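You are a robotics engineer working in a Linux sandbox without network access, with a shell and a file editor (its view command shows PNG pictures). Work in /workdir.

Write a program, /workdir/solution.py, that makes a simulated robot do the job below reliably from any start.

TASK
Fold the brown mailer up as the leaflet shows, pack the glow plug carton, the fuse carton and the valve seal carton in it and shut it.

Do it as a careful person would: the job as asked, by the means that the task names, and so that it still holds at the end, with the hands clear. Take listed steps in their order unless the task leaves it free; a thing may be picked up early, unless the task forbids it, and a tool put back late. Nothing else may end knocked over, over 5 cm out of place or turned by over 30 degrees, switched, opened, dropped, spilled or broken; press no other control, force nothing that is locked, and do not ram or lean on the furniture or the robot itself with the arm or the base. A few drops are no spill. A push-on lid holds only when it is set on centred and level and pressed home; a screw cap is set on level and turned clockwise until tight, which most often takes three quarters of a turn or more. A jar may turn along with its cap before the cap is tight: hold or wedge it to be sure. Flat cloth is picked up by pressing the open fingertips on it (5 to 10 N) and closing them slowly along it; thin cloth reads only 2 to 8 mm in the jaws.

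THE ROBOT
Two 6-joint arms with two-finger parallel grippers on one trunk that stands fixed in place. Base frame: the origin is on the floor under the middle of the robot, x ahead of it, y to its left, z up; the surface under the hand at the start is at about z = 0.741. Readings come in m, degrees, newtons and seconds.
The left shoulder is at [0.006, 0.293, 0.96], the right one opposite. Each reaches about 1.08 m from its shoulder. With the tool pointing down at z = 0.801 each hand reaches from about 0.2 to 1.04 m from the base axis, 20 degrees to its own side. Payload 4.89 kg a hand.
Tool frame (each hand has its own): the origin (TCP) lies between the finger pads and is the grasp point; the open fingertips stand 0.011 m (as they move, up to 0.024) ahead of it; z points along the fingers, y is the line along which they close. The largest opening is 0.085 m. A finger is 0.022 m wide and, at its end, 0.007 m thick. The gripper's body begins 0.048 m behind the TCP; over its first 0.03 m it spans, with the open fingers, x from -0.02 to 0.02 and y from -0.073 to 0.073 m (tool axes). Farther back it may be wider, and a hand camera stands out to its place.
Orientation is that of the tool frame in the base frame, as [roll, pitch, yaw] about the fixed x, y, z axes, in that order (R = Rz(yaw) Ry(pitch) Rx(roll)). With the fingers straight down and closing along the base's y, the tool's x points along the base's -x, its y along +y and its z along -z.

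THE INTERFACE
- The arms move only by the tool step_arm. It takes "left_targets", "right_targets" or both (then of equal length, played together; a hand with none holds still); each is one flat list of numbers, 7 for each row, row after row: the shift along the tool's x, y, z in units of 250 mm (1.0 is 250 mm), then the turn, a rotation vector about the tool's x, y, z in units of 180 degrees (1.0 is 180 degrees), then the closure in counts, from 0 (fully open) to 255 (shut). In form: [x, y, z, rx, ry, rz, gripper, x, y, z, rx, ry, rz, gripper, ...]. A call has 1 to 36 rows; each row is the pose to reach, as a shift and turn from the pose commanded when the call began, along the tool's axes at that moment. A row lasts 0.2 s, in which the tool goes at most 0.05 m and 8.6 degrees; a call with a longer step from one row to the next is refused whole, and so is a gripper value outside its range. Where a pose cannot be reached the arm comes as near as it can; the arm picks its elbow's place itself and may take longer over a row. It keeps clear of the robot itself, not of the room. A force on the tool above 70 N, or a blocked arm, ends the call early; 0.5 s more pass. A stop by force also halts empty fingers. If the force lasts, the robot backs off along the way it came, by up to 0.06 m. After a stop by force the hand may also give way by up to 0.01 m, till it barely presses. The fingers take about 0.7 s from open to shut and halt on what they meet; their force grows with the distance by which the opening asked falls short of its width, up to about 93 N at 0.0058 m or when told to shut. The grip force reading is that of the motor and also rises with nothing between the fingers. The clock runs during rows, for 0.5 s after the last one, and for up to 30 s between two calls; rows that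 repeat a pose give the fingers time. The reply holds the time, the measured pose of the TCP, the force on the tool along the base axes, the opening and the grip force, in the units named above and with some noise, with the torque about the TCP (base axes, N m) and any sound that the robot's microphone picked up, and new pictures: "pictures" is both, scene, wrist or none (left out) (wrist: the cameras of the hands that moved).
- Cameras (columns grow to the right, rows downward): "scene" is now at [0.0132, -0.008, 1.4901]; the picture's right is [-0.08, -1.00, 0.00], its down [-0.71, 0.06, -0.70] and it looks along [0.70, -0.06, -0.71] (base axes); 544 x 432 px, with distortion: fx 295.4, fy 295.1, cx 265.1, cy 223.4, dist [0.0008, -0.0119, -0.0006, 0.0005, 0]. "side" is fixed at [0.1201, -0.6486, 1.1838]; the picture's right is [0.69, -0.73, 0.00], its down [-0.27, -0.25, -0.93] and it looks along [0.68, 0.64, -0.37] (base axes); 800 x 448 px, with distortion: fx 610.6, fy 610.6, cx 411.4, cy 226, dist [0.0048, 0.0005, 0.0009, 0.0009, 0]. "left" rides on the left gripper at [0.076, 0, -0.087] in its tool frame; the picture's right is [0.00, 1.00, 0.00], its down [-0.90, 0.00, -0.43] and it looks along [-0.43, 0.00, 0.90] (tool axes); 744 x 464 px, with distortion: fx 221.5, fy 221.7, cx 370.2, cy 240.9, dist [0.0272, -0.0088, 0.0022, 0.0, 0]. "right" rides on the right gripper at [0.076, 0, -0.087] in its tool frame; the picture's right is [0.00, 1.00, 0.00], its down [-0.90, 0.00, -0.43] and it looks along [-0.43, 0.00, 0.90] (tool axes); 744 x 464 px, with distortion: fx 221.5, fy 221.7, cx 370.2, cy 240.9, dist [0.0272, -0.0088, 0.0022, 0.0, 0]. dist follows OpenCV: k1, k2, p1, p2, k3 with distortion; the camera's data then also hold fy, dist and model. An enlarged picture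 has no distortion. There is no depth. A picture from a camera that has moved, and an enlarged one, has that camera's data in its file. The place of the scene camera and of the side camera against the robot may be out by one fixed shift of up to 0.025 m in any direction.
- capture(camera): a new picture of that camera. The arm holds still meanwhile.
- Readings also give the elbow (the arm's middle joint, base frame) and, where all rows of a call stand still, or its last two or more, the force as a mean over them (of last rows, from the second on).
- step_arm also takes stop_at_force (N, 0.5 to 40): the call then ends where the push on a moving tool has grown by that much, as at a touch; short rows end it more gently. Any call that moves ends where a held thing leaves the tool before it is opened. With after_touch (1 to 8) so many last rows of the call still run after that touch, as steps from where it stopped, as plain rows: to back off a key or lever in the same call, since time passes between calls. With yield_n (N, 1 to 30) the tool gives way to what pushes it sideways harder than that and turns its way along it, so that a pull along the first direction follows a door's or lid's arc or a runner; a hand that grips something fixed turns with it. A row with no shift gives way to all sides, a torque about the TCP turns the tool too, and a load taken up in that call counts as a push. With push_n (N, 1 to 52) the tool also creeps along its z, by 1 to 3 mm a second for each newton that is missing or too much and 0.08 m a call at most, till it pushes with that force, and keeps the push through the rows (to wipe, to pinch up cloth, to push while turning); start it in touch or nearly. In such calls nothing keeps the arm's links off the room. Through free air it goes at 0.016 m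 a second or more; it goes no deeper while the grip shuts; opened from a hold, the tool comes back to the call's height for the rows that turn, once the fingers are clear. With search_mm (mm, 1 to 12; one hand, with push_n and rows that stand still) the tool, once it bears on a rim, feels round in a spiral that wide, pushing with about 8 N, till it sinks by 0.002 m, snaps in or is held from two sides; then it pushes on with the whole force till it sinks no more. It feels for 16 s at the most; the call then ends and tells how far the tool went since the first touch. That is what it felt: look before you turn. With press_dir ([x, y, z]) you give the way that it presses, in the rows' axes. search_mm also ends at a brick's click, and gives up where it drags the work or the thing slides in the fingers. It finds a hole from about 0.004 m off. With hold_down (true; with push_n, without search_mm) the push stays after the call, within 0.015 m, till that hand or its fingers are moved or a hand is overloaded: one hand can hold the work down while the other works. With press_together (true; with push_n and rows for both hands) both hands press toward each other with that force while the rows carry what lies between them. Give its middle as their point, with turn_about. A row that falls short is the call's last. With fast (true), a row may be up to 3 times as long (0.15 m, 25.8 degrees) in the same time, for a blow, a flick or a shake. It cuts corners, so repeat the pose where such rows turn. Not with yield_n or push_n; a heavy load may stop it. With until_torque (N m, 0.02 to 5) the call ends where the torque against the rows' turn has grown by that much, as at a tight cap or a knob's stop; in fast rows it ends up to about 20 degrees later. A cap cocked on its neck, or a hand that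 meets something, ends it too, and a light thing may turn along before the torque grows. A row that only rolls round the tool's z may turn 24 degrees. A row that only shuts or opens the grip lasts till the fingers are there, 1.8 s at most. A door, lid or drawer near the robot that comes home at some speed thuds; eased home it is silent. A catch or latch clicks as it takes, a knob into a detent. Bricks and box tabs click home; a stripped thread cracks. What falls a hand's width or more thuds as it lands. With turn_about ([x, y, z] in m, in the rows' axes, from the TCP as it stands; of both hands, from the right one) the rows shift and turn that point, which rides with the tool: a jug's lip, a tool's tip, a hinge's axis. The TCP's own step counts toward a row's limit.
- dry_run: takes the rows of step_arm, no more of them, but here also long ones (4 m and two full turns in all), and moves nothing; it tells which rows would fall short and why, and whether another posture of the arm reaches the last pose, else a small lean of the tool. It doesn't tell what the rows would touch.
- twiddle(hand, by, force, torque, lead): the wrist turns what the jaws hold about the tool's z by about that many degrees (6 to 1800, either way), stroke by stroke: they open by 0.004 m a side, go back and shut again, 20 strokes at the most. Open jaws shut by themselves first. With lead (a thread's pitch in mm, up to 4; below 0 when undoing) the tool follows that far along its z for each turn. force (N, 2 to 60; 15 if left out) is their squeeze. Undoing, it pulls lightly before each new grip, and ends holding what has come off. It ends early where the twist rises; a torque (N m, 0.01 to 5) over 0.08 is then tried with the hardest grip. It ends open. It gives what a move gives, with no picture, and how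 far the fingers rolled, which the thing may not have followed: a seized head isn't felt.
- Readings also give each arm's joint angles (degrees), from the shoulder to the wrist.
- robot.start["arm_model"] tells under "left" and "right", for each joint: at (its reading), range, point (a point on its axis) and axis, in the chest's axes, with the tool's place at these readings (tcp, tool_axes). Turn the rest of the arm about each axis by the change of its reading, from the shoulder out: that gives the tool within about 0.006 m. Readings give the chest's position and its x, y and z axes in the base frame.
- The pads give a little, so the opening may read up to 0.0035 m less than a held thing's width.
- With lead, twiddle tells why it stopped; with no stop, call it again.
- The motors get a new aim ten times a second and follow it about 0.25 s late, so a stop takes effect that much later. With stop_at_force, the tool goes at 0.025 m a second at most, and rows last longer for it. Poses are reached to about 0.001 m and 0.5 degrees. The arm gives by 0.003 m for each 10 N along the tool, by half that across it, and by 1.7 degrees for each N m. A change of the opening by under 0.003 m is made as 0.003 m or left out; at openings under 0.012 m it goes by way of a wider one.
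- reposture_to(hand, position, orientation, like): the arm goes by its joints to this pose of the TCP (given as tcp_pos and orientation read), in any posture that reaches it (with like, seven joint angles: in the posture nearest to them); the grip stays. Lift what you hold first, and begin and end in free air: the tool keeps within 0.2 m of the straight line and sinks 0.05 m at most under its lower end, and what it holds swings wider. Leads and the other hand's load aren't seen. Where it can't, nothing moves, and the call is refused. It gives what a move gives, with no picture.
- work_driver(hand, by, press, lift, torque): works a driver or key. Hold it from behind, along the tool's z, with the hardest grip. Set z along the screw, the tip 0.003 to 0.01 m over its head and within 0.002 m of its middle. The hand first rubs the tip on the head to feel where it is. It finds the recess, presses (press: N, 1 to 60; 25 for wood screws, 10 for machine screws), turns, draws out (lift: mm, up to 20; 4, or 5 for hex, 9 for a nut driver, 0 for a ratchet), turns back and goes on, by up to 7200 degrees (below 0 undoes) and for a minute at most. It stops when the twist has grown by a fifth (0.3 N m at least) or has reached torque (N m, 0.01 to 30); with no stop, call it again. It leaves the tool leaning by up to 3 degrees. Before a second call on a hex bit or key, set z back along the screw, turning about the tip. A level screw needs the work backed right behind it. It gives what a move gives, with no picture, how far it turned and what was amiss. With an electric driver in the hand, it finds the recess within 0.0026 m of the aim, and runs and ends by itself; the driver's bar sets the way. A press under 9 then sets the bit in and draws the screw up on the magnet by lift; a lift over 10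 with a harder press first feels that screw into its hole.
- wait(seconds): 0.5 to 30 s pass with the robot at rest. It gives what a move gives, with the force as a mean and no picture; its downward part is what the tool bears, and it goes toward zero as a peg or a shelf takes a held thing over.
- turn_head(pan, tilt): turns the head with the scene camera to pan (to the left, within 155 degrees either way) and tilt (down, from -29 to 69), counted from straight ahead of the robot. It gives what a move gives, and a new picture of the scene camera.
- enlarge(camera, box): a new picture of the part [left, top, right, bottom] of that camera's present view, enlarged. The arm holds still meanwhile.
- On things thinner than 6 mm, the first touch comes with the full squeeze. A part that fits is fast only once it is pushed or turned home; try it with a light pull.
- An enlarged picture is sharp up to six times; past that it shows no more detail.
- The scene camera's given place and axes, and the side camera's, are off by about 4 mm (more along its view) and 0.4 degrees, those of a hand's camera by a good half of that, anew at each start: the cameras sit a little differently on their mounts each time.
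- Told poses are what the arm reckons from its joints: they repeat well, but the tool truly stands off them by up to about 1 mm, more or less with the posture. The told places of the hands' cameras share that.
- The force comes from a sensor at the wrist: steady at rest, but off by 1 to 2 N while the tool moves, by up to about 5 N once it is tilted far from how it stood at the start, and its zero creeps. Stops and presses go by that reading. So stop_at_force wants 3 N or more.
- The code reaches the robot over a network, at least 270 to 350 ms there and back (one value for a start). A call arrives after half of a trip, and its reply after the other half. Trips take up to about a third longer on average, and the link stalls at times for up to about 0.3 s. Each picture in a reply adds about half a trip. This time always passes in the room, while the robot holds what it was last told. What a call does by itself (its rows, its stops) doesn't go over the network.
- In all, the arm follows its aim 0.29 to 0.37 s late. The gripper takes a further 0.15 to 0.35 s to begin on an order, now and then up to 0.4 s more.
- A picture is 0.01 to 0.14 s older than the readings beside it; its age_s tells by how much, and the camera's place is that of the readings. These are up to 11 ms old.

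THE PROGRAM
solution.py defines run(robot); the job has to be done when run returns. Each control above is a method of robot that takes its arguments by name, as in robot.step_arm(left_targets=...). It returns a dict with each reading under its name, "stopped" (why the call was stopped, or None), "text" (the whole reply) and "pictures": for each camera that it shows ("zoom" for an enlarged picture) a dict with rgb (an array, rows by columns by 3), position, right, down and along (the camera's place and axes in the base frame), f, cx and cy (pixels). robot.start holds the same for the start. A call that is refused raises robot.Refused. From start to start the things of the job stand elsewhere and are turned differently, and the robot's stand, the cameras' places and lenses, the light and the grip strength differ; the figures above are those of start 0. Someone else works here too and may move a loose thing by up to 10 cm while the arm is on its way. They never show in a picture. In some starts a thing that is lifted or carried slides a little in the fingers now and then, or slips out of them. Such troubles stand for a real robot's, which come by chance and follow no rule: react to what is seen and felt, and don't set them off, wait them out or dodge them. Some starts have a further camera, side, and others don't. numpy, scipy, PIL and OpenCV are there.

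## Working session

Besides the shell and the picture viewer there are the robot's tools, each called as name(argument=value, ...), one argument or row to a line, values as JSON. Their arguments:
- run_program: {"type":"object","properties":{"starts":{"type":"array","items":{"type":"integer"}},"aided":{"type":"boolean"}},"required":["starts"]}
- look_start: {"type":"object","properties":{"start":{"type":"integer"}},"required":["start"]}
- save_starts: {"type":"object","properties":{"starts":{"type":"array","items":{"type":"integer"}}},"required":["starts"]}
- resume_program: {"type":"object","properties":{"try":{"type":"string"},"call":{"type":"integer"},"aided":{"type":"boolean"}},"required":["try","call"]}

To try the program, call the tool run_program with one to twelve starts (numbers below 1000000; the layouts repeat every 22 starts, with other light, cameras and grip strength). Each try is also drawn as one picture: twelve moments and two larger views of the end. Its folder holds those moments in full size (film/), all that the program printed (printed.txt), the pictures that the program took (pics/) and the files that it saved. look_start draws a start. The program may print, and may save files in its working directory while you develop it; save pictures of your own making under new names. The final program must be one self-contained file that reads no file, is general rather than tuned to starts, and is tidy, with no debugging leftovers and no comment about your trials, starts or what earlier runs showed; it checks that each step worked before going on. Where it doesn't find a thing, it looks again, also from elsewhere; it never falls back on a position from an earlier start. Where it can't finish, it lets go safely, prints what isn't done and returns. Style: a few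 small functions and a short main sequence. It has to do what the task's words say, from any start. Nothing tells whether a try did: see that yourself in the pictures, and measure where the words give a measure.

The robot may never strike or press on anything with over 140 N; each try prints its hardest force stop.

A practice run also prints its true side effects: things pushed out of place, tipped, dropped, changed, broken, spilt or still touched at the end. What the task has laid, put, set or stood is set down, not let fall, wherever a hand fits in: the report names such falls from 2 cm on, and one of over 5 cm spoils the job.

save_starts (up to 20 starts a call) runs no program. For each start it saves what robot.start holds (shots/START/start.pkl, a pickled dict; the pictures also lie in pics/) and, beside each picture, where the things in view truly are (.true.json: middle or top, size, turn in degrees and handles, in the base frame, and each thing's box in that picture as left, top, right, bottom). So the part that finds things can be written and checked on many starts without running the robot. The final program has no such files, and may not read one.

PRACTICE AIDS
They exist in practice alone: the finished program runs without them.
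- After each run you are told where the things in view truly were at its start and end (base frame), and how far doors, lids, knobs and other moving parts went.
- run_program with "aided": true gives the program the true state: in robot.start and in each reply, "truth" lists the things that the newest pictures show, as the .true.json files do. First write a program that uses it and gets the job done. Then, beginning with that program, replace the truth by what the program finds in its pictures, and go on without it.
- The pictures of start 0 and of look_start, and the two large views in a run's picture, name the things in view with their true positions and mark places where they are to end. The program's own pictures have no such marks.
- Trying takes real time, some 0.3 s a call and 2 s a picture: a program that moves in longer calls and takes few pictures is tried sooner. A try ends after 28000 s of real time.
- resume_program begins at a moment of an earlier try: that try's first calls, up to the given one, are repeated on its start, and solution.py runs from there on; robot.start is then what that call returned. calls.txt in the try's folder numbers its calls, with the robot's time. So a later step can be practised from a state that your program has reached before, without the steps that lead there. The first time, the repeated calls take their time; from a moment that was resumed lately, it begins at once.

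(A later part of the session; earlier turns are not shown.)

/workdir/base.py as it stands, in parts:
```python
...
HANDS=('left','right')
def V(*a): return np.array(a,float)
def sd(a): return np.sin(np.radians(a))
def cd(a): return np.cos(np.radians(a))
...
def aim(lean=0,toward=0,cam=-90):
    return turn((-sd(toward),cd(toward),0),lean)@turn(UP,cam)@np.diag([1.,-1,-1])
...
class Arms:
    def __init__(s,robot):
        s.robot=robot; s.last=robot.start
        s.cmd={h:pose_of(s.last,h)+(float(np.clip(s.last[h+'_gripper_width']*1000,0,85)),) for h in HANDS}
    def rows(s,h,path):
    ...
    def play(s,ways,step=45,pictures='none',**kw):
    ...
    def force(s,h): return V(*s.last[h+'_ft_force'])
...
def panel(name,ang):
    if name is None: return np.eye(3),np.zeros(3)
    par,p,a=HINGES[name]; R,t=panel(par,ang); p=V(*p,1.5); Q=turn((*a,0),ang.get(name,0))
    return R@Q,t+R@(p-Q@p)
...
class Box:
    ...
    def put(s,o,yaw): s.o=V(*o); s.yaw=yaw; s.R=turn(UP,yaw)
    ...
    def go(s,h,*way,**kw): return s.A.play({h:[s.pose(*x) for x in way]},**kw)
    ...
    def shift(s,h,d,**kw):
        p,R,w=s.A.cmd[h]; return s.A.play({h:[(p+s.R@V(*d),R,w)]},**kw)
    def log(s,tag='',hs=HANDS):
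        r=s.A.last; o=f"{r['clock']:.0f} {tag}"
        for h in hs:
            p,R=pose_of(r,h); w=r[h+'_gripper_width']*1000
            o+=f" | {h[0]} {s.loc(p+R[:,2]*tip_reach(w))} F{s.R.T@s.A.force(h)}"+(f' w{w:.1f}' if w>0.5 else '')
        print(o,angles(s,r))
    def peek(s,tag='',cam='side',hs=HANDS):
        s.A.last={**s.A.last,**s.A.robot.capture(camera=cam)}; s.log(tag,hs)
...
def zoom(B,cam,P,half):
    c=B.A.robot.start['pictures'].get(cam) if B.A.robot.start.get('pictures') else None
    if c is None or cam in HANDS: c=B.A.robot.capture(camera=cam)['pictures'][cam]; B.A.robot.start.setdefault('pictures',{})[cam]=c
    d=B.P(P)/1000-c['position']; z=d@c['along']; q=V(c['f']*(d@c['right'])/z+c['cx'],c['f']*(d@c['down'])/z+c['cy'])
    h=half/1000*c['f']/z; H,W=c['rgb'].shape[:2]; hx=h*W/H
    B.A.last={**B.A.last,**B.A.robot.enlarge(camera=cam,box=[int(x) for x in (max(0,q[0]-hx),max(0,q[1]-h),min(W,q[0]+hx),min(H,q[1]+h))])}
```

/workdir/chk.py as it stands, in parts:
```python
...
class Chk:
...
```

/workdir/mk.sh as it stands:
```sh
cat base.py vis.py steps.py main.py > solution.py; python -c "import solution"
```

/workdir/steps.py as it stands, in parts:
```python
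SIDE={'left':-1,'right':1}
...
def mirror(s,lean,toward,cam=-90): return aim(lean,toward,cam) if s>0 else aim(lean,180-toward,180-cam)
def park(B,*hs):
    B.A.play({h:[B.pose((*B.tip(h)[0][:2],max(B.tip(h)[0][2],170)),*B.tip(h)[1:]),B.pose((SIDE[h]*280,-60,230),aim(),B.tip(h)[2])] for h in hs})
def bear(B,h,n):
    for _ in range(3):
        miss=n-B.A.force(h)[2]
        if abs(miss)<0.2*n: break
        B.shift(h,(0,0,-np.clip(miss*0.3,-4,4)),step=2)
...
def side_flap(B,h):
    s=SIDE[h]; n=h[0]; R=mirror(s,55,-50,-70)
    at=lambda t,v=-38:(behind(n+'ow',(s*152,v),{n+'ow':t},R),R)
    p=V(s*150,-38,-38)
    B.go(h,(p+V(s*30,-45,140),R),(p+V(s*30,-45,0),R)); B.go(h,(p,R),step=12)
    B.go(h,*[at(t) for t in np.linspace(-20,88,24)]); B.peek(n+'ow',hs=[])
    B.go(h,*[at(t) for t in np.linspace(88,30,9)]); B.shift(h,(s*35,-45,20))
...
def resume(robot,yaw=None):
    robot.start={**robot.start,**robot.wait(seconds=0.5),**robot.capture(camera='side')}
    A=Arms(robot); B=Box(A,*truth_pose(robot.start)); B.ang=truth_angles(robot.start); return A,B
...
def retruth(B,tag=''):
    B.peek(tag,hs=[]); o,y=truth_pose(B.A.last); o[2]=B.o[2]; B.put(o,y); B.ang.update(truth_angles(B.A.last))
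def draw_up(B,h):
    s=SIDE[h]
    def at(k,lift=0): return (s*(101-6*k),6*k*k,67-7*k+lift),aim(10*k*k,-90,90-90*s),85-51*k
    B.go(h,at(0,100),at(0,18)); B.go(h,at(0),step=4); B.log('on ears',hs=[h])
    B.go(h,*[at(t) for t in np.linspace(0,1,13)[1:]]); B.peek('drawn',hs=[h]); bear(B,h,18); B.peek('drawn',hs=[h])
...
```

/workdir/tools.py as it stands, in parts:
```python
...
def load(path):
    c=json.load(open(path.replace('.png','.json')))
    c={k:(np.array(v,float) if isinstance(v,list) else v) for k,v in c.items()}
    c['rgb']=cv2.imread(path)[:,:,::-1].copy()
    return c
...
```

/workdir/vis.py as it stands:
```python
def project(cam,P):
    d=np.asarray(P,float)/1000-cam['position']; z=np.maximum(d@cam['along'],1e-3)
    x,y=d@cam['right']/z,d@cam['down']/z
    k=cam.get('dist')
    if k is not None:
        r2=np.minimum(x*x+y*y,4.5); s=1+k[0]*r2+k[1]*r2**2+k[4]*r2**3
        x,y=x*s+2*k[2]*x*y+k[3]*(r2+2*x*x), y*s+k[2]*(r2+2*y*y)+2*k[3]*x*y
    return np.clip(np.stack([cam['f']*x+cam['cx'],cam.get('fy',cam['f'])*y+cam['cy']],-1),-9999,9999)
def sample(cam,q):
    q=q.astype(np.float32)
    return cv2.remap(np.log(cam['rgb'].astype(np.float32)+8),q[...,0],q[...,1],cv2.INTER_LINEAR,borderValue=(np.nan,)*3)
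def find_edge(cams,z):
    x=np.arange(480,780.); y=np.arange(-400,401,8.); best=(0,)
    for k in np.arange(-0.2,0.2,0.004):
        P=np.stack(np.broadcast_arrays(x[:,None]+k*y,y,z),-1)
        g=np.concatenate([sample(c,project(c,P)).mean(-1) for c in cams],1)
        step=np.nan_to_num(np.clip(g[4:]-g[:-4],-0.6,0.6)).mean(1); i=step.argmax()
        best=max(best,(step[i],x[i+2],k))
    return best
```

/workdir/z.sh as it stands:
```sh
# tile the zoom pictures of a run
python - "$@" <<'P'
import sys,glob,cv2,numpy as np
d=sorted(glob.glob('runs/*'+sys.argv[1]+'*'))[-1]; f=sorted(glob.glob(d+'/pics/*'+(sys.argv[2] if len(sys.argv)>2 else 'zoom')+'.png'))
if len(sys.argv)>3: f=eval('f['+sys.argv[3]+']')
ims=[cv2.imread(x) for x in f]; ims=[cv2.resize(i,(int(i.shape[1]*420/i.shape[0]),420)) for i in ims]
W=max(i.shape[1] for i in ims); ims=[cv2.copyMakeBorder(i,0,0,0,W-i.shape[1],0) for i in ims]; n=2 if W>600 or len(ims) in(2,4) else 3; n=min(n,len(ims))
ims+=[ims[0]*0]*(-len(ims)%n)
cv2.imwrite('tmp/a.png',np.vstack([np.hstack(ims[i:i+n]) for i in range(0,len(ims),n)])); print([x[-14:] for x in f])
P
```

resume_program(
  try="runs/017_start11",
  call=141,
  aided=true,
)

```text
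start 11: the program ran to its end; ended at 320 s after 33 calls; force stops 0; side effects: none; picture: runs/021_start11/film.png
truly, at the start (base frame, m): brown mailer middle [0.723, 0.068, 0.749], turned -90.0 degrees; glow plug carton middle [0.931, 0.284, 0.757], turned 4.0 degrees; brown mailer inside top [0.727, 0.068, 0.75], turned -90.0 degrees; fuse carton middle [0.776, -0.338, 0.755], turned -60.0 degrees; valve seal carton middle [0.628, -0.256, 0.756], turned -49.0 degrees; brown mailer left front ear middle [0.634, 0.188, 0.749], turned to -0.0 degrees (shut 90.0, open 0.0); brown mailer right front ear middle [0.632, -0.052, 0.749], turned to -0.0 degrees (shut 90.0, open 0.0); brown mailer front wall middle [0.632, 0.068, 0.749], turned to 0.0 degrees (shut 90.0, open 0.0); brown mailer right inner wall middle [0.722, -0.14, 0.749], turned to 0.0 degrees (shut 90.0, open 0.0); brown mailer right wall top middle [0.722, -0.103, 0.749], turned to 0.0 degrees (shut 90.0, open 0.0); brown mailer left outer wall middle [0.723, 0.201, 0.749], turned to -0.0 degrees (shut 90.0, open 0.0); brown mailer right outer wall middle [0.722, -0.065, 0.749], turned to -0.0 degrees (shut 90.0, open 0.0); brown mailer left wall top middle [0.723, 0.239, 0.749], turned to 0.0 degrees (shut 90.0, open 0.0); brown mailer left inner wall middle [0.724, 0.276, 0.749], turned to 0.0 degrees (shut 90.0, open 0.0); brown mailer left back ear middle [0.813, 0.188, 0.749], turned to 0.0 degrees (shut 90.0, open 0.0); brown mailer right back ear middle [0.812, -0.053, 0.749], turned to 0.0 degrees (shut 90.0, open 0.0)
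truly, at the end (base frame, m): brown mailer middle [0.655, 0.082, 0.749], turned -95.0 degrees; glow plug carton middle [0.931, 0.284, 0.757], turned 4.0 degrees; brown mailer inside top [0.659, 0.082, 0.75], turned -95.0 degrees; fuse carton middle [0.776, -0.338, 0.755], turned -60.0 degrees; valve seal carton middle [0.628, -0.256, 0.756], turned -49.0 degrees; brown mailer left back ear middle [0.711, 0.18, 0.789], turned to 73.0 degrees (shut 90.0, open 0.0); brown mailer left front ear middle [0.617, 0.192, 0.788], turned to 63.1 degrees (shut 90.0, open 0.0); brown mailer right inner wall middle [0.646, -0.026, 0.822], turned to 63.5 degrees (shut 90.0, open 0.0); brown mailer left outer wall middle [0.666, 0.214, 0.749], turned to 0.1 degrees (shut 90.0, open 0.0); brown mailer right wall top middle [0.643, -0.058, 0.806], turned to 43.7 degrees (shut 90.0, open 0.0); brown mailer left lid wing middle [0.769, 0.185, 0.863], turned to 0.0 degrees (shut 90.0, open 0.0); brown mailer back wall middle [0.725, 0.076, 0.781], turned to 67.2 degrees (shut 90.0, open 0.0); brown mailer right lid wing middle [0.75, -0.039, 0.863], turned to 0.8 degrees (shut 90.0, open 0.0); brown mailer front wall middle [0.586, 0.088, 0.781], turned to 68.7 degrees (shut 90.0, open 0.0); brown mailer left wall top middle [0.67, 0.252, 0.749], turned to 0.8 degrees (shut 90.0, open 0.0); brown mailer right back ear middle [0.693, -0.021, 0.789], turned to 80.1 degrees (shut 90.0, open 0.0)
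truly, parts that move: brown mailer left front ear turns from 90 (shut) to 0 (open) degrees: -0 at the start, -0 to 87.8 on the way, 63.1 at the end; brown mailer right front ear turns from 90 (shut) to 0 (open) degrees: -0 at the start, -0 to 92.4 on the way, 89.2 at the end; brown mailer front wall turns from 90 (shut) to 0 (open) degrees: 0 at the start, 0 to 86.8 on the way, 68.7 at the end; brown mailer right inner wall turns from 90 (shut) to 0 (open) degrees: 0 at the start, 0 to 110.6 on the way, 63.5 at the end; brown mailer right wall top turns from 90 (shut) to 0 (open) degrees: 0 at the start, 0 to 74.4 on the way, 43.7 at the end; brown mailer left outer wall turns from 90 (shut) to 0 (open) degrees: -0 at the start, -0 to 1.6 on the way, 0.1 at the end; brown mailer right outer wall turns from 90 (shut) to 0 (open) degrees: -0 at the start, -0 to 90.5 on the way, 88.6 at the end; brown mailer left wall top turns from 90 (shut) to 0 (open) degrees: 0 at the start, 0 to 0.8 on the way, 0.8 at the end
286 loose | r [94.5 -9.3 28.4] F[-1.4  0.4  0.8] w20.4 M[ 4. -1.  2.] 1 t0 fw=85 lbe=74 lfe=84 rbe=89 rfe=89 riw=100 row=89 rwt=66
289 lean | r [95.4 14.5 27.1] F[-0.2  1.9  0.2] w20.4 M[3. 6. 2.] 4 t0 fw=81 lbe=74 lfe=79 rbe=89 rfe=89 riw=104 row=89 rwt=65
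292 touch | r [94.8 14.7 17.5] F[-0.5  1.5 -0.2] w20.4 M[2. 6. 2.] 3 t0 fw=81 lbe=74 lfe=79 rbe=89 rfe=89 riw=107 row=90 rwt=65
294 down | r [94.7 14.8 17.6] F[0.4 0.8 5.4] w20.4 M[2. 6. 2.] 3 t0 fw=81 lbe=74 lfe=79 rbe=89 rfe=89 riw=107 row=90 rwt=65
296 down | r [94.5 14.8 17.2] F[ 0.4  0.2 11. ] w20.8 M[2. 6. 2.] 3 t0 fw=81 lbe=74 lfe=79 rbe=90 rfe=90 riw=107 row=90 rwt=65
298 down | r [94.3 14.8 17. ] F[-0.2  0.1 15.4] w20.8 M[2. 6. 2.] 3 t0 fw=81 lbe=74 lfe=78 rbe=90 rfe=90 riw=106 row=90 rwt=66
300 down | r [94.3 14.8 16.6] F[ 0.1 -0.5 21.2] w20.8 M[2. 6. 2.] 3 t0 fw=82 lbe=74 lfe=78 rbe=91 rfe=91 riw=104 row=90 rwt=68
302 down | r [94.2 14.6 16. ] F[ 0.4 -0.6 25.3] w20.8 M[2. 6. 2.] 3 t0 fw=82 lbe=74 lfe=78 rbe=90 rfe=91 riw=102 row=90 rwt=70
305 down | r [93.4 14.5 15.6] F[ 2.3 -0.6 32.5] w20.8 M[2. 6. 2.] 3 t0 fw=82 lbe=74 lfe=78 rbe=92 rfe=92 riw=99 row=90 rwt=73
307 down | r [93.4 14.5 15.6] F[ 2.  -0.8 38.4] w20.8 M[2. 6. 2.] 3 t0 fw=82 lbe=74 lfe=78 rbe=92 rfe=92 riw=99 row=90 rwt=73
310 down | r [93.6 16.1 15.6] F[ 3.5  2.4 45.4] w20.4 M[1. 8. 2.] 3 t0 fw=82 lbe=74 lfe=78 rbe=90 rfe=90 riw=98 row=90 rwt=74
313 up | r [95.1 15.1 28.4] F[-1.   2.3 -2.2] w20.8 M[ 6. 10.  8.] 1 t3 fw=82 lbe=74 lfe=74 low=2 rbe=89 rfe=89 riw=99 row=89 rwt=70
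315 open | r [95.1 15.1 29.1] F[-1.   1.7 -2.6] w40.8 M[12. 11.  3.] -0 t1 fw=80 lbe=74 lfe=65 rbe=89 rfe=89 riw=91 row=89 rwt=60
318 rolled | r [ 95.4  13.6 149.4] F[-1.   1.7 -2.4] w40.4 M[-12.  -0.   2.] -0 t0 bw=67 fw=69 lbe=73 lfe=63 lwt=1 riw=64 rlw=1 rwt=44
```

```bash
cd /workdir && python - <<'E'
s=open('steps.py').read()
s=s[:s.index('def draw_up')]+'''def ear_grip(h,k,lift=0): s=SIDE[h]; return (s*(101-7*k),0,67-11*k+lift),aim(0,0,90-90*s),85-64*k
def draw_up(B,h):
    B.go(h,ear_grip(h,0,100),ear_grip(h,0,18)); B.go(h,ear_grip(h,0),step=4); B.log('on ears',hs=[h])
    B.go(h,*[ear_grip(h,t) for t in np.linspace(0,0.6,8)[1:]]); B.peek('drawn',hs=[h])
def draw_home(B,h):
    B.go(h,*[ear_grip(h,t) for t in np.linspace(0.6,1,6)[1:]]); B.peek('drawn'); bear(B,h,25); B.peek('drawn')
def roll(B,h,v=15):
    s=SIDE[h]; n=h[0]; R=aim(28,-90); w=62
    def edge(t): return (s*(98.3+143.7*cd(t)+1.5+w/2+12.5),v,1.5+143.7*sd(t)-18),R,w
    p=V(*edge(36)[0])
    B.go(h,(p+V(s*15,0,110),R,w),(p+V(s*15,0,-5),R,w))
    B.go(h,*[edge(t) for t in np.linspace(38,88,14)]); B.peek('upright',hs=[h])
    def over(t): return (s*(98.3-54*sd(t)+1.5*cd(t)+w/2+6.5),v,75.5+54*cd(t)+1.5*sd(t)),R,w
    B.go(h,*[over(t) for t in np.linspace(0,90,19)[1:]]); B.peek('over',hs=[h])
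    def inside(t):
        r=np.interp(t,(0,60,85),(42,56,50))
        ui=91.6-r*cd(t)-1.5*sd(t); uo=np.interp(t,(0,15,40),(112,112,101))
        return (s*(ui+uo)/2,v,75.5-r*sd(t)+1.5*cd(t)),R,uo-ui
    for a in((0,60),(60,85)):
        B.go(h,*[inside(t) for t in np.arange(*a,5)+5]); B.peek('in%d'%a[1],hs=[h])
    B.go(h,*[((s*95,v,26),R,9)]*4); B.peek('pinch',hs=[h])
def press_home(B,h,v=15):
    s=SIDE[h]; R=aim(28,-90)
    for z in (18,12,8,4,0):
        B.go(h,((s*95,v,z),R,9),step=2); B.peek('press',hs=[h])
        if B.A.force(h)[2]>45: break
    B.go(h,((s*95,v,14),R,9),((s*95,v,14),R,25),((s*80,v,14),R,60),step=5); B.peek('open',hs=[h]); B.shift(h,(0,0,120),step=15); B.peek('rolled',hs=[h])
'''
open('steps.py','w').write(s)
E
cat > main.py <<'E'
def run(robot):
    A,B=resume(robot)
    draw_up(B,'left'); zoom(B,'side',(-90,0,60),90)
    roll(B,'right'); draw_home(B,'left'); zoom(B,'side',(-90,0,60),90); press_home(B,'right'); park(B,'right')
    B.shift('left',(0,0,60)); park(B,'left'); retruth(B)
    zoom(B,'scene',(0,0,50),130)
E
sh mk.sh
```

```text
(no output)
```

resume_program(
  try="runs/017_start11",
  call=109,
  aided=true,
)

```text
start 11: the program ran to its end; ended at 329 s after 46 calls; force stops 0; side effects: none; picture: runs/022_start11/film.png
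truly, at the start (base frame, m): brown mailer middle [0.723, 0.068, 0.749], turned -90.0 degrees; glow plug carton middle [0.931, 0.284, 0.757], turned 4.0 degrees; brown mailer inside top [0.727, 0.068, 0.75], turned -90.0 degrees; fuse carton middle [0.776, -0.338, 0.755], turned -60.0 degrees; valve seal carton middle [0.628, -0.256, 0.756], turned -49.0 degrees; brown mailer left front ear middle [0.634, 0.188, 0.749], turned to -0.0 degrees (shut 90.0, open 0.0); brown mailer right front ear middle [0.632, -0.052, 0.749], turned to -0.0 degrees (shut 90.0, open 0.0); brown mailer front wall middle [0.632, 0.068, 0.749], turned to 0.0 degrees (shut 90.0, open 0.0); brown mailer right inner wall middle [0.722, -0.14, 0.749], turned to 0.0 degrees (shut 90.0, open 0.0); brown mailer right wall top middle [0.722, -0.103, 0.749], turned to 0.0 degrees (shut 90.0, open 0.0); brown mailer left outer wall middle [0.723, 0.201, 0.749], turned to -0.0 degrees (shut 90.0, open 0.0); brown mailer right outer wall middle [0.722, -0.065, 0.749], turned to -0.0 degrees (shut 90.0, open 0.0); brown mailer left wall top middle [0.723, 0.239, 0.749], turned to 0.0 degrees (shut 90.0, open 0.0); brown mailer left inner wall middle [0.724, 0.276, 0.749], turned to 0.0 degrees (shut 90.0, open 0.0); brown mailer left back ear middle [0.813, 0.188, 0.749], turned to 0.0 degrees (shut 90.0, open 0.0); brown mailer right back ear middle [0.812, -0.053, 0.749], turned to 0.0 degrees (shut 90.0, open 0.0)
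truly, at the end (base frame, m): brown mailer middle [0.66, 0.074, 0.749], turned -97.0 degrees; glow plug carton middle [0.931, 0.284, 0.757], turned 4.0 degrees; brown mailer inside top [0.664, 0.074, 0.75], turned -97.0 degrees; fuse carton middle [0.776, -0.338, 0.755], turned -60.0 degrees; valve seal carton middle [0.628, -0.256, 0.756], turned -49.0 degrees; brown mailer right lid wing middle [0.703, -0.045, 0.873], turned to 0.9 degrees (shut 90.0, open 0.0); brown mailer left lid wing middle [0.731, 0.179, 0.873], turned to -0.3 degrees (shut 90.0, open 0.0); brown mailer right wall top middle [0.648, -0.02, 0.818], turned to 86.9 degrees (shut 90.0, open 0.0); brown mailer left inner wall middle [0.685, 0.281, 0.749], turned to -0.0 degrees (shut 90.0, open 0.0); brown mailer left wall top middle [0.68, 0.244, 0.749], turned to 0.0 degrees (shut 90.0, open 0.0); brown mailer left front ear middle [0.641, 0.176, 0.782], turned to 80.7 degrees (shut 90.0, open 0.0); brown mailer right front ear middle [0.617, -0.016, 0.782], turned to 89.5 degrees (shut 90.0, open 0.0); brown mailer right outer wall middle [0.648, -0.024, 0.784], turned to 89.6 degrees (shut 90.0, open 0.0); brown mailer right inner wall middle [0.649, -0.017, 0.784], turned to 92.5 degrees (shut 90.0, open 0.0); brown mailer left outer wall middle [0.676, 0.206, 0.749], turned to 0.0 degrees (shut 90.0, open 0.0); brown mailer left back ear middle [0.703, 0.169, 0.782], turned to 80.1 degrees (shut 90.0, open 0.0)
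truly, parts that move: brown mailer left front ear turns from 90 (shut) to 0 (open) degrees: -0 at the start, -0 to 88.9 on the way, 80.7 at the end; brown mailer right front ear turns from 90 (shut) to 0 (open) degrees: -0 at the start, -0 to 90.1 on the way, 89.5 at the end; brown mailer front wall turns from 90 (shut) to 0 (open) degrees: 0 at the start, 0 to 91.1 on the way, 90.5 at the end; brown mailer right inner wall turns from 90 (shut) to 0 (open) degrees: 0 at the start, 0 to 106.5 on the way, 92.5 at the end; brown mailer right wall top turns from 90 (shut) to 0 (open) degrees: 0 at the start, 0 to 88.8 on the way, 86.9 at the end; brown mailer left outer wall turns from 90 (shut) to 0 (open) degrees: -0 at the start, -0 to 0.2 on the way, 0 at the end; brown mailer right outer wall turns from 90 (shut) to 0 (open) degrees: -0 at the start, -0 to 90.4 on the way, 89.6 at the end; brown mailer left wall top turns from 90 (shut) to 0 (open) degrees: 0 at the start, 0 to 0 on the way, 0 at the end
247 on ears | l [-100.5    0.9   70.7] F[-0.5 -0.1  6.3] w85.6 
264 drawn | l [-96.4   1.1  63.5] F[-1.5  0.3  5.8] w46.0 M[0. 0. 2.] 0 t0 bw=84 fw=83 lbe=86 lfe=86 rbe=80 tf=1
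271 upright | r [148.8  15.4 127.3] F[-0.1  2.  -1.6] w62.0 M[0. 0. 2.] 0 t0 bw=83 lbe=86 lfe=86 rbe=88 riw=4 rlw=1 row=84 rwt=4
276 over | r [81.7 16.  78.5] F[-1.5  2.9  0.6] w62.4 M[0. 0. 2.] 0 t0 lbe=86 lfe=86 rbe=90 rfe=90 riw=13 rlw=1 row=90 rwt=77
280 in60 | r [81.6 15.7 29.2] F[-1.6  1.9  1.2] w38.8 M[0. 0. 2.] 0 t0 bw=84 lbe=86 lfe=86 rbe=90 rfe=90 riw=60 rlw=1 row=90 rwt=89
283 in85 | r [92.  15.6 27. ] F[-4.1  2.2  1.3] w18.4 M[1. 0. 2.] 0 t0 bw=85 lbe=83 lfe=84 rbe=89 rfe=89 riw=91 rlw=1 row=89 rwt=79
286 pinch | r [94.6 15.7 27.6] F[-1.8  2.1  1.9] w12.4 M[1. 0. 2.] 0 t0 bw=86 lbe=82 lfe=82 rbe=90 rfe=90 riw=106 rlw=1 row=90 rwt=70
298 drawn | l [-93.9   1.3  58.8] F[-1.4  0.2  8.1] w20.0 | r [95.6 15.7 26. ] F[-1.3  1.7 -2.3] w10.0 M[1. 0. 2.] 0 t0 bw=88 lbe=84 lfe=84 rbe=90 rfe=90 riw=105 rlw=1 row=90 rwt=74
302 drawn | l [-93.3   1.5  52.7] F[-0.3 -1.4 16.5] w22.4 | r [95.6 15.7 26.4] F[-1.3  1.9 -1.9] w10.0 M[1. 0. 2.] 0 t0 lbe=85 lfe=85 rbe=90 rfe=90 riw=105 rlw=1 row=90 rwt=74
305 press | r [95.4 15.4 19.9] F[-0.6  2.3  1.3] w10.0 M[1. 0. 2.] 0 t0 lbe=85 lfe=85 rbe=90 rfe=90 riw=104 rlw=1 row=90 rwt=76
307 press | r [95.5 15.6 14.8] F[-0.4  2.7  4.7] w10.0 M[1. 0. 2.] 0 t0 lbe=85 lfe=85 rbe=90 rfe=90 riw=100 rlw=1 row=90 rwt=79
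   ! ['heard: click, click']
308 press | r [95.6 15.4 14. ] F[ 0.8  1.9 11.4] w10.0 M[1. 0. 2.] 0 t0 bw=91 lbe=85 lfe=85 rbe=90 rfe=90 riw=100 row=90 rwt=80
310 press | r [95.5 15.5 13.2] F[ 1.6  0.8 19. ] w10.0 M[1. 0. 2.] 0 t0 bw=91 lbe=85 lfe=85 rbe=90 rfe=90 riw=95 row=90 rwt=86
312 press | r [95.4 15.3 12.9] F[ 3.   0.3 26.2] w10.0 M[1. 0. 2.] 0 t0 bw=91 lbe=85 lfe=85 rbe=90 rfe=90 riw=93 row=90 rwt=88
316 open | r [82.4 15.8 18.2] F[10.   0.7  6.5] w60.0 M[-3.  2.  2.] 0 t0 bw=91 fw=91 lbe=87 lfe=89 rbe=90 rfe=90 riw=92 row=90 rwt=87
319 rolled | r [ 80.8  15.4 134.2] F[-0.3  1.8 -2.4] w60.4 M[-3.  2.  2.] 0 t0 bw=91 fw=91 l=-7 lbe=87 lfe=89 riw=92 rlw=1 rwt=87
327  M[-4.  5.  2.] -2 t0 lbe=80 lfe=81 rfe=90 riw=92 rlw=1 row=90 rwt=87
```

```bash
cd /workdir && head -5 runs/016_start11/printed.txt | cut -c1-200; tail -4 runs/022_start11/calls.txt; python - <<'E'
import json,glob
d=json.load(open(glob.glob('shots/11/pics/*scene.true.json')[0]))
for t in (d if isinstance(d,list) else d.get('things',d)):
    if 'inside' in t['name'] or 'carton' in t['name'] or 'tuck' in t['name'] or t['name'].endswith('lid'): print(t)
E
ls tmp | head -50
```

```text
571.0 1.6653345369377348e-16
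14 drag0 M[-1.  8.  2.] -1 t0
21 drag1 M[-1.  1.  2.] 0 t0
50 bw | l [-40.1 -34.1  11. ] F[-4.3  2.6 25.9] w60.8 | r [62.6 17.7 40.3] F[2.6 6.6 6.5] M[-3. -4.  2.] 2 t0 bw=140 l=-3 lbe=-10 rbe=-10
58 rest | l [-39.5 -34.7  11.1] F[-2.3  2.  26.3] w61.2 | r [190.7 124.7  99.4] F[-4.1 -0.7 -1.2] M[-3. -5.  2.] 2 t0 bw=73 lbe=-1 rbe=-1 rlw=1
152 327.4 s step_arm
153 327.7 s capture
154 328.1 s capture
155 328.5 s enlarge
{'name': 'glow plug carton', 'centre': [0.931, 0.284, 0.757], 'size': [0.105, 0.03, 0.019], 'yaw': 4.0, 'tilt': 0, 'foot_top_z': [0.747, 0.766], 'box': [191, 241, 201, 257]}
{'name': 'brown mailer inside', 'top': [0.727, 0.068, 0.75], 'size': [0.152, 0.086], 'yaw': -90.0}
{'name': 'fuse carton', 'centre': [0.776, -0.338, 0.755], 'size': [0.068, 0.044, 0.015], 'yaw': -60.0, 'tilt': 0, 'foot_top_z': [0.747, 0.762], 'box': [335, 266, 351, 279]}
{'name': 'valve seal carton', 'centre': [0.628, -0.256, 0.756], 'size': [0.067, 0.054, 0.018], 'yaw': -49.0, 'tilt': 0, 'foot_top_z': [0.747, 0.766], 'box': [321, 290, 346, 313]}
a.png
c1.py
e.py
g.png
gm.py
m.png
m0.png
m1.png
```

```bash
cd /workdir && sh z.sh 022
```

```text
['s/147_zoom.png', 's/168_zoom.png', 's/189_zoom.png']
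```

View /workdir/tmp/a.png

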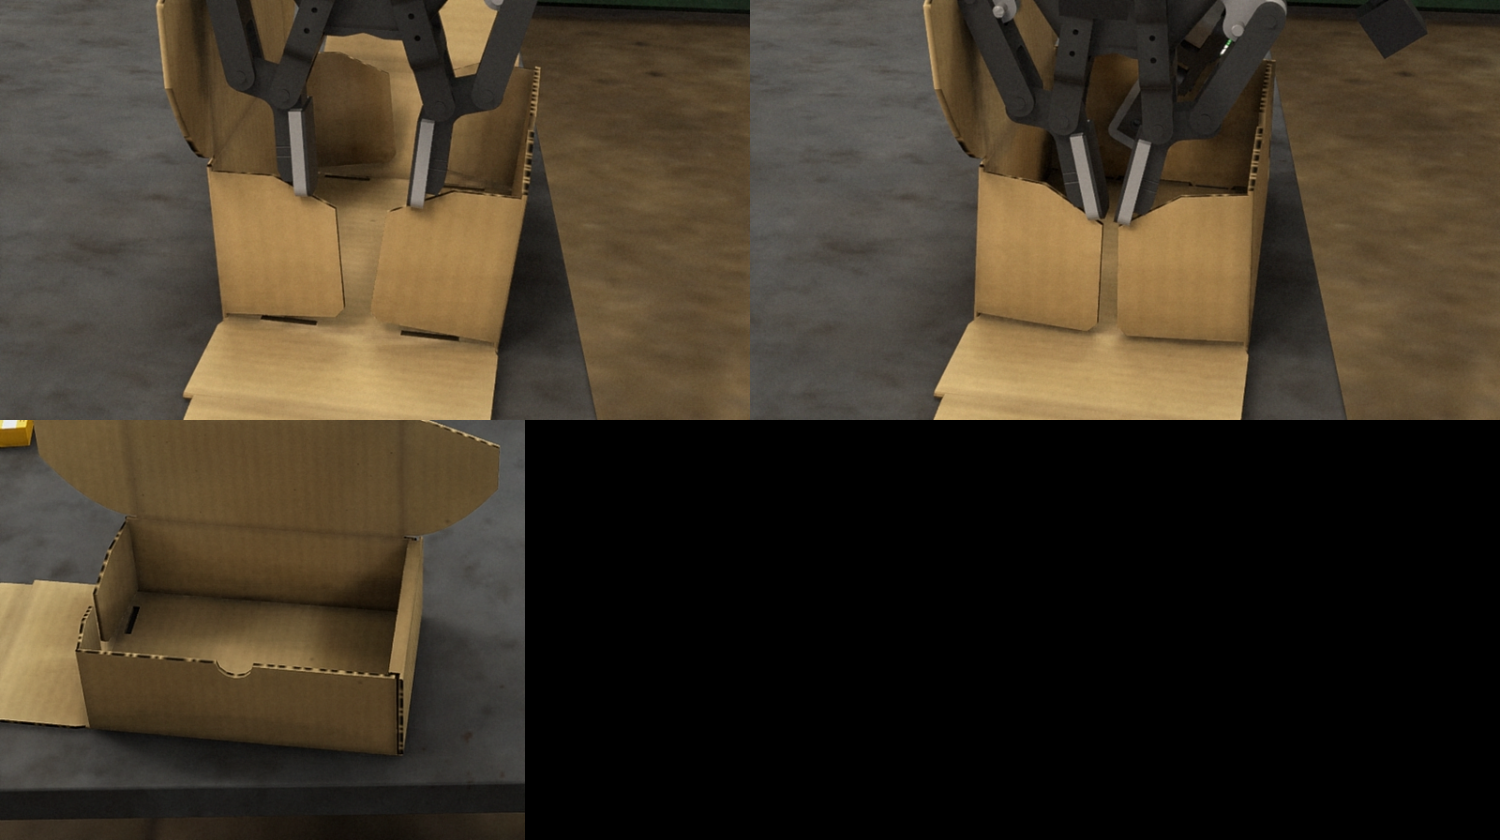

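```bash
cd /workdir && cat >> steps.py <<'E'
def grip_wall(B,h):
    s=SIDE[h]; R=aim(15,-90)
    B.go(h,((s*95,0,150),R,40),((s*95,0,90),R,40)); B.go(h,((s*95,0,35),R,40),step=15); B.go(h,((s*95,0,32),R,5)); B.log('gripped',hs=[h])
def let_go(B,h,w=40,up=130):
    p,R,_=B.A.cmd[h]; B.A.play({h:[(p,R,w)]}); B.shift(h,(0,0,up),step=25)
def carry(B,h,o,yaw):
    tip=B.tip(h); B.put(o,yaw); B.go(h,tip,step=15)
def pack(B,h,c,u,v,cam):
    A=B.A; L,W,H=V(*c['size'])*1000
    C=Box(A,(*V(*c['centre'])[:2]*1000,B.o[2]),(c['yaw']+90)%180-180); off=-10 if cam==-90 else 0; R=aim()
    C.go(h,((0,off,260),R,85),((0,off,40),R,W+25)); C.go(h,((0,off,7),R,W+25),step=10); C.go(h,((0,off,4),R,W-3)); print('grip',W,A.last[h+'_gripper_width'],A.last[h+'_grasp_force'])
    C.shift(h,(0,0,260)); R=aim(0,0,cam)
    B.go(h,((u,v+off-15,260),R,W-3),((u,v+off,90),R,W-3),((u,v+off,40),R,W-3)); B.peek('over',hs=[h])
    B.go(h,((u,v+off,3),R,W-3),step=2,stop_at_force=4); B.log('down',hs=[h])
    let_go(B,h,W+7,100)
def wing(B,h,peak=165):
    s=SIDE[h]; R=mirror(s,55,0,0); r=38
    def at(t,gap=0):
        d=1.5+6.3*sd(t)+3.25*abs(cd(t))+gap; v=56.5-r*sd(t)+d*cd(t)+3.25
        w=np.interp(t,(90,130),(62,58-v)) if t<130 else 58-v
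        return V(s*(87.2+r*cd(t)+d*sd(t)),v+w/2,108),R,w
    p,_,w=at(0,22)
    B.go(h,(p+V(s*70,0,150),R,w),(p+V(s*70,0,30),R,w)); B.go(h,(p,R,w),step=20)
    for a in((0,50),(50,100),(100,peak)):
        B.go(h,*[at(t) for t in np.linspace(*a,10)[1:]],step=8); B.peek('wing%d'%a[1],hs=[h])
def free_wing(B,h):
    s=SIDE[h]; p,R,w=B.tip(h)
    B.go(h,((p[0],33,p[2]),R,60),((s*125,33,p[2]+10),R,60),step=10); B.shift(h,(s*40,0,40)); B.peek('freed',hs=[h])
def straddle(l,a,sf=40,sb=30,u=-15):
    ang=dict(bw=90,l=l,tf=a); f,b=[(lambda Q,t:Q@V(u,v,0)+t)(*panel(n,ang)) for n,v in(('tf',235.2+sf),('l',235.2-sb))]
    d=b-f; return (f+b)/2,aim(np.degrees(np.arctan2(d[2],d[1])),-90,180),np.linalg.norm(d)
def tuck(B,h):
    R=aim(15,90,180); w=70
    def at(a,gap=0):
        Q,t=panel('tf',dict(bw=90,tf=a)); n=-Q[:,2]; y=R[:,1]*np.sign(R[1,1])
        return Q@V(-15,275,0)+t+n*(3.25*abs(y@n)+gap)+y*(3.25+w/2),R,w
    p=at(0,25)[0]
    B.go(h,((-200,0,300),R,w),(p+V(0,0,60),R,w)); B.go(h,(p,R,w),step=15)
    B.go(h,*[at(a) for a in np.linspace(0,90,13)],step=8); B.peek('tuck',hs=[h])
    B.go(h,straddle(0,100),step=5); B.peek('tuck',hs=[h])
def hold_rim(B,h):
    s=SIDE[h]; R=mirror(s,42,0)
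    B.go(h,((s*150,20,110),R),((s*105,20,84),R)); B.go(h,((s*92,20,80),R),((s*92,20,72),R),step=4); bear(B,h,14); B.peek('rim',hs=[h])
def shut(B,h):
    B.go(h,straddle(0,114),step=4); B.peek('114',hs=[h])
    for a in((0,30),(30,45),(45,60)):
        B.go(h,*[straddle(l,114) for l in np.arange(*a,3)+3]); B.peek('l%d'%a[1])
    B.go(h,straddle(66,100,30),step=4); B.peek('in',hs=[h])
    B.go(h,straddle(70,70,30),straddle(80,35,28),step=4); B.peek('80',hs=[h])
    B.go(h,straddle(90,0,25),step=4); B.peek('90',hs=[h]); B.go(h,straddle(94,0,25),step=4); B.peek('94',hs=[h])
    B.shift(h,(0,0,80),step=10); B.peek('off',hs=[h])
E
cat > main.py <<'E'
def run(robot):
    A,B=resume(robot); z=B.o[2]
    grip_wall(B,'right'); carry(B,'right',(590,60,z),-90); retruth(B)
    side_flap(B,'left'); park(B,'left'); carry(B,'right',(700,20,z),-90); retruth(B)
    roll(B,'left'); press_home(B,'left'); let_go(B,'right'); park(B,*HANDS); retruth(B)
    T={t['name']:t for t in robot.capture(camera='scene')['truth']}
    pack(B,'right',T['fuse carton'],-28,0,-90); R=aim()
    B.go('right',((20,-10,60),R),((20,-10,9),R),((-13,-10,9),R),((-5,-10,9),R),((-5,-10,150),R),step=12); park(B,'right')
    pack(B,'right',T['valve seal carton'],27,0,-90); park(B,'right')
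    pack(B,'left',T['glow plug carton'],-5,-18,180); park(B,'left'); retruth(B)
    zoom(B,'scene',(0,0,50),130)
E
sh mk.sh; cat > tmp/c2.py <<'E'
import sys; sys.path.insert(0,'/workdir')
from chk import Chk
exec(open('/workdir/base.py').read()+open('/workdir/steps.py').read())
C=Chk(-130)
C.at('right',(56,51,108),mirror(1,55,0,0),14,{})
a0=dict(fw=90,bw=90,lfe=90,rfe=90,lbe=90,rbe=90,low=90,row=90,lwt=90,rwt=90,liw=90,riw=90)
for h in HANDS:
  s=SIDE[h]; R=mirror(s,55,0,0); r=38
  for t in (0,45,90,130,165):
    d=1.5+6.3*sd(t)+3.25*abs(cd(t)); v=56.5-r*sd(t)+d*cd(t)+3.25
    w=np.interp(t,(90,130),(62,58-v)) if t<130 else 58-v
    C.at(h,V(s*(87.2+r*cd(t)+d*sd(t)),v+w/2,108),R,w,{**a0,h[0]+'lw':t},'wing%d'%t)
C.at('left',*straddle(0,100),{**a0,'llw':89,'rlw':165,'tf':100},'tuck')
C.at('right',(92,20,76),mirror(1,42,0),0,{**a0,'llw':89,'rlw':89,'tf':100},'rim')
for k in((0,114),(30,114),(60,114),(66,100,30),(70,70,30),(80,35,28),(90,0,25)):
    p,R,w=straddle(*k); C.at('left',p,R,w,{**a0,'llw':89,'rlw':89,'l':k[0],'tf':max(k[1],np.interp(k[0],(60,90),(105,90)))},'%s w%.0f lean%.0f'%(k,w,np.degrees(np.arccos(-R[2,2]))))
E
python tmp/c2.py
```

```text
 r [ 56.  51. 108.]  
wing0 l [-125.   96.  108.]  llw:-0.0,pad-
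wing45 l [-120.   70.  108.]  llw:-0.0,pad-
wing90 l [-95.  53. 108.]  llw:-0.0,pad-
wing130 l [-69.  42. 108.]  l:-0.0,pad+ llw:-0.0,pad-
wing165 l [-52.  51. 108.]  l:-0.0,pad+ llw:-0.0,pad-
wing0 r [125.  96. 108.]  rlw:-0.0,pad+
wing45 r [120.  70. 108.]  rlw:-0.0,pad+
wing90 r [ 95.  53. 108.]  rlw:-0.0,pad+
wing130 r [ 69.  42. 108.]  l:-0.0,pad- rlw:-0.0,pad+
wing165 r [ 52.  51. 108.]  l:-0.0,pad- rlw:-0.0,pad+
tuck l [-15.  37. 162.]  MISS798 MISS819 l:-0.0,pad+ tf:0.0,pad- hands:58,277
rim r [92. 20. 76.]  rbe:3.5,pad- row:1.2,pad- rwt:-0.3,pad- riw:3.4,pad- rlw:-0.6,sup+
(0, 114) w41 lean21 l [-15.  39. 158.]  MISS845 MISS867 l:-0.0,pad+ tf:-0.0,pad-
(30, 114) w41 lean9 l [-15.  -3. 137.]  MISS787 j4[211. 349. 983. 162. 232. 983.] MISS813 j4[289. 332. 965. 247. 212. 965.] l:0.0,pad+ tf:0.0,pad-
(60, 114) w41 lean39 l [-15. -28.  99.]  MISS552 j4[299. 275. 898. 235. 165. 898.] MISS587 l:-0.0,pad+ tf:0.0,pad-
(66, 100, 30) w41 lean26 l [-15. -34.  95.]  MISS638 j4[256. 309. 936. 197. 196. 936.] MISS667 j4[337. 292. 907. 287. 176. 907.] l:0.0,pad+ tf:1.0,pad-
(70, 70, 30) w51 lean15 l [-15. -43.  92.]  MISS714 j4[216. 336. 962. 160. 222. 962.] MISS738 j4[297. 316. 936. 250. 198. 936.] l:-0.0,pad+
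(80, 35, 28) w56 lean7 l [-15. -50.  82.]  MISS766 j4[187. 353. 974. 133. 238. 974.] MISS788 j4[269. 331. 951. 223. 213. 951.] l:0.0,pad+
(90, 0, 25) w55 lean0 l [-15. -51.  72.]  MISS812 j4[165. 366. 982. 114. 249. 982.] MISS831 j4[249. 342. 961. 205. 223. 961.] l:-0.0,pad+
```

resume_program(
  try="runs/022_start11",
  call=153,
  aided=true,
)

```text
start 11: the program ran to its end; ended at 491 s after 81 calls; force stops 0; side effects: none; picture: runs/023_start11/film.png
truly, at the start (base frame, m): brown mailer middle [0.723, 0.068, 0.749], turned -90.0 degrees; glow plug carton middle [0.931, 0.284, 0.757], turned 4.0 degrees; brown mailer inside top [0.727, 0.068, 0.75], turned -90.0 degrees; fuse carton middle [0.776, -0.338, 0.755], turned -60.0 degrees; valve seal carton middle [0.628, -0.256, 0.756], turned -49.0 degrees; brown mailer left front ear middle [0.634, 0.188, 0.749], turned to -0.0 degrees (shut 90.0, open 0.0); brown mailer right front ear middle [0.632, -0.052, 0.749], turned to -0.0 degrees (shut 90.0, open 0.0); brown mailer front wall middle [0.632, 0.068, 0.749], turned to 0.0 degrees (shut 90.0, open 0.0); brown mailer right inner wall middle [0.722, -0.14, 0.749], turned to 0.0 degrees (shut 90.0, open 0.0); brown mailer right wall top middle [0.722, -0.103, 0.749], turned to 0.0 degrees (shut 90.0, open 0.0); brown mailer left outer wall middle [0.723, 0.201, 0.749], turned to -0.0 degrees (shut 90.0, open 0.0); brown mailer right outer wall middle [0.722, -0.065, 0.749], turned to -0.0 degrees (shut 90.0, open 0.0); brown mailer left wall top middle [0.723, 0.239, 0.749], turned to 0.0 degrees (shut 90.0, open 0.0); brown mailer left inner wall middle [0.724, 0.276, 0.749], turned to 0.0 degrees (shut 90.0, open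 0.0); brown mailer left back ear middle [0.813, 0.188, 0.749], turned to 0.0 degrees (shut 90.0, open 0.0); brown mailer right back ear middle [0.812, -0.053, 0.749], turned to 0.0 degrees (shut 90.0, open 0.0)
truly, at the end (base frame, m): brown mailer middle [0.701, 0.024, 0.749], turned -91.0 degrees; glow plug carton middle [0.682, 0.025, 0.778], turned -90.0 degrees; brown mailer inside top [0.705, 0.024, 0.75], turned -91.0 degrees; fuse carton middle [0.702, 0.06, 0.758], turned -2.0 degrees; valve seal carton middle [0.7, -0.008, 0.759], turned -1.0 degrees; brown mailer left lid wing middle [0.759, 0.136, 0.873], turned to -0.3 degrees (shut 90.0, open 0.0); brown mailer right lid wing middle [0.755, -0.089, 0.873], turned to 0.9 degrees (shut 90.0, open 0.0); brown mailer left wall top middle [0.702, 0.12, 0.818], turned to 90.0 degrees (shut 90.0, open 0.0); brown mailer right wall top middle [0.699, -0.071, 0.818], turned to 85.7 degrees (shut 90.0, open 0.0); brown mailer left front ear middle [0.67, 0.12, 0.782], turned to 89.5 degrees (shut 90.0, open 0.0); brown mailer left outer wall middle [0.702, 0.123, 0.784], turned to 89.6 degrees (shut 90.0, open 0.0); brown mailer right front ear middle [0.668, -0.07, 0.782], turned to 89.5 degrees (shut 90.0, open 0.0); brown mailer right outer wall middle [0.699, -0.074, 0.784], turned to 89.6 degrees (shut 90.0, open 0.0); brown mailer left inner wall middle [0.702, 0.116, 0.784], turned to 89.4 degrees (shut 90.0, open 0.0); brown mailer right inner wall middle [0.699, -0.067, 0.784], turned to 93.6 degrees (shut 90.0, open 0.0); brown mailer left back ear middle [0.733, 0.119, 0.782], turned to 89.5 degrees (shut 90.0, open 0.0)
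truly, parts that move: brown mailer left front ear turns from 90 (shut) to 0 (open) degrees: -0 at the start, -0 to 90.2 on the way, 89.5 at the end; brown mailer right front ear turns from 90 (shut) to 0 (open) degrees: -0 at the start, -0 to 90.1 on the way, 89.5 at the end; brown mailer front wall turns from 90 (shut) to 0 (open) degrees: 0 at the start, 0 to 91.1 on the way, 89.3 at the end; brown mailer right inner wall turns from 90 (shut) to 0 (open) degrees: 0 at the start, 0 to 106.5 on the way, 93.6 at the end; brown mailer right wall top turns from 90 (shut) to 0 (open) degrees: 0 at the start, 0 to 88.8 on the way, 85.7 at the end; brown mailer left outer wall turns from 90 (shut) to 0 (open) degrees: -0 at the start, -0 to 90.4 on the way, 89.6 at the end; brown mailer right outer wall turns from 90 (shut) to 0 (open) degrees: -0 at the start, -0 to 90.4 on the way, 89.6 at the end; brown mailer left wall top turns from 90 (shut) to 0 (open) degrees: 0 at the start, 0 to 99.5 on the way, 90 at the end
.] 0 t0 lbe=89 lfe=89 liw=81 low=89 lwt=85 rbe=90 rfe=90 riw=94 rlw=1 row=90 rwt=87
382 pinch | l [-92.6  14.7  27.3] F[3.7 1.1 6.7] w18.4 M[-2.  1.  2.] 0 t0 lbe=89 lfe=89 liw=92 low=89 lwt=78 rbe=90 rfe=90 riw=94 rlw=1 row=90 rwt=87
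384 press | l [-92.8  14.7  26.8] F[ 2.6 -0.9 20.9] w17.6 M[-2.  1.  2.] 0 t0 lbe=89 lfe=90 liw=93 low=89 lwt=77 rbe=90 rfe=90 riw=94 rlw=1 row=90 rwt=87
386 press | l [-93.   14.8  26.8] F[ 1.6 -2.4 33.4] w17.2 M[-2.  1.  2.] 0 t0 lbe=90 lfe=90 liw=94 low=89 lwt=77 rbe=90 rfe=90 riw=94 rlw=1 row=90 rwt=87
388 press | l [-93.2  14.8  26.8] F[-0.9 -4.4 41.4] w17.2 M[-2.  1.  2.] 0 t0 lbe=90 lfe=90 liw=95 low=89 lwt=76 rbe=90 rfe=90 riw=94 rlw=1 row=90 rwt=87
   ! ['heard: click, click']
391 press | l [-95.   14.6  13.7] F[ -2.9 -11.2  37.9] w9.2 M[0. 1. 2.] 0 t0 lbe=90 lfe=90 liw=91 low=90 lwt=89 rbe=90 rfe=90 riw=94 rlw=1 row=90 rwt=87
394 press | l [-94.7  15.4  13.2] F[-2.8 -0.8 34.6] w9.6 M[0. 1. 2.] -1 t0 lbe=90 lfe=90 liw=90 low=90 lwt=90 rbe=90 rfe=90 riw=94 rlw=1 row=90 rwt=87
397 open | l [-82.4  14.4  17.6] F[-11.4  -1.3  13.1] w60.4 M[3. 2. 2.] -1 t0 lbe=90 lfe=90 liw=89 low=90 lwt=90 rbe=90 rfe=90 riw=94 rlw=1 row=90 rwt=87
400 rolled | l [-79.5  15.3 133.5] F[-0.5  1.3  3.2] w60.4 M[0. 1. 2.] 0 t0 fw=89 l=-1 liw=89 lwt=90 rbe=90 rfe=90 riw=94 rlw=1 row=90 rwt=87
407  M[0. 1. 2.] 0 t0 lbe=90 lfe=90 liw=89 low=90 lwt=90 rfe=90 riw=94 rlw=1 row=90 rwt=86
grip 44.0 0.044 10.7
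421 over | r [-27.   -9.5  40.1] F[-0.5  0.9 -0.4] w44.0 M[0. 0. 2.] 1 t0 bw=89 fw=89 l=-1 lbe=90 lfe=90 liw=89 low=90 lwt=90 riw=94 rwt=86
426 down | r [-27.   -9.    7.6] F[-0.8  0.7  0.5] w44.0 
grip 54.0 0.054 10.3
453 over | r [ 26.9 -10.5  40.7] F[-0.4  0.3 -0.6] w54.0 M[-8.  1.  2.] -0 t0 bw=89 fw=89 l=-1 liw=89 lwt=90 rbe=90 rfe=90 riw=94 rlw=1 row=90 rwt=86
456 down | r [ 27.2 -10.4  24.8] F[-0.3  0.5 -0.9] w54.0 
   ! ['left hand out of reach, approached as far as the arm can: row 7 (row 7: joint 3 at its end (1 is at the shoulder); short by 0.01 m and 0.0 degrees)']
grip 30.0 0.03 10.0
   ! ['left hand out of reach, approached as far as the arm can: row 6 (row 6: joint 3 at its end (1 is at the shoulder); short by 0.042 m and 0.0 degrees)']
480 over | l [ -4.5 -17.9  39.8] F[ 0.5  0.2 -0.4] w30.0 M[-4.  1.  2.] -0 t0 bw=90 fw=89 l=1 lfe=90 liw=89 low=90 lwt=90 rfe=90 riw=94 row=90 rwt=86
483 down | l [ -4.6 -17.6  25.6] F[0.1 0.1 1.3] w30.0 
490  M[-4.  1.  2.] -0 t0 lbe=90 lfe=90 liw=89 low=90 lwt=90 rfe=90 riw=94 rlw=1 row=90 rwt=86
```

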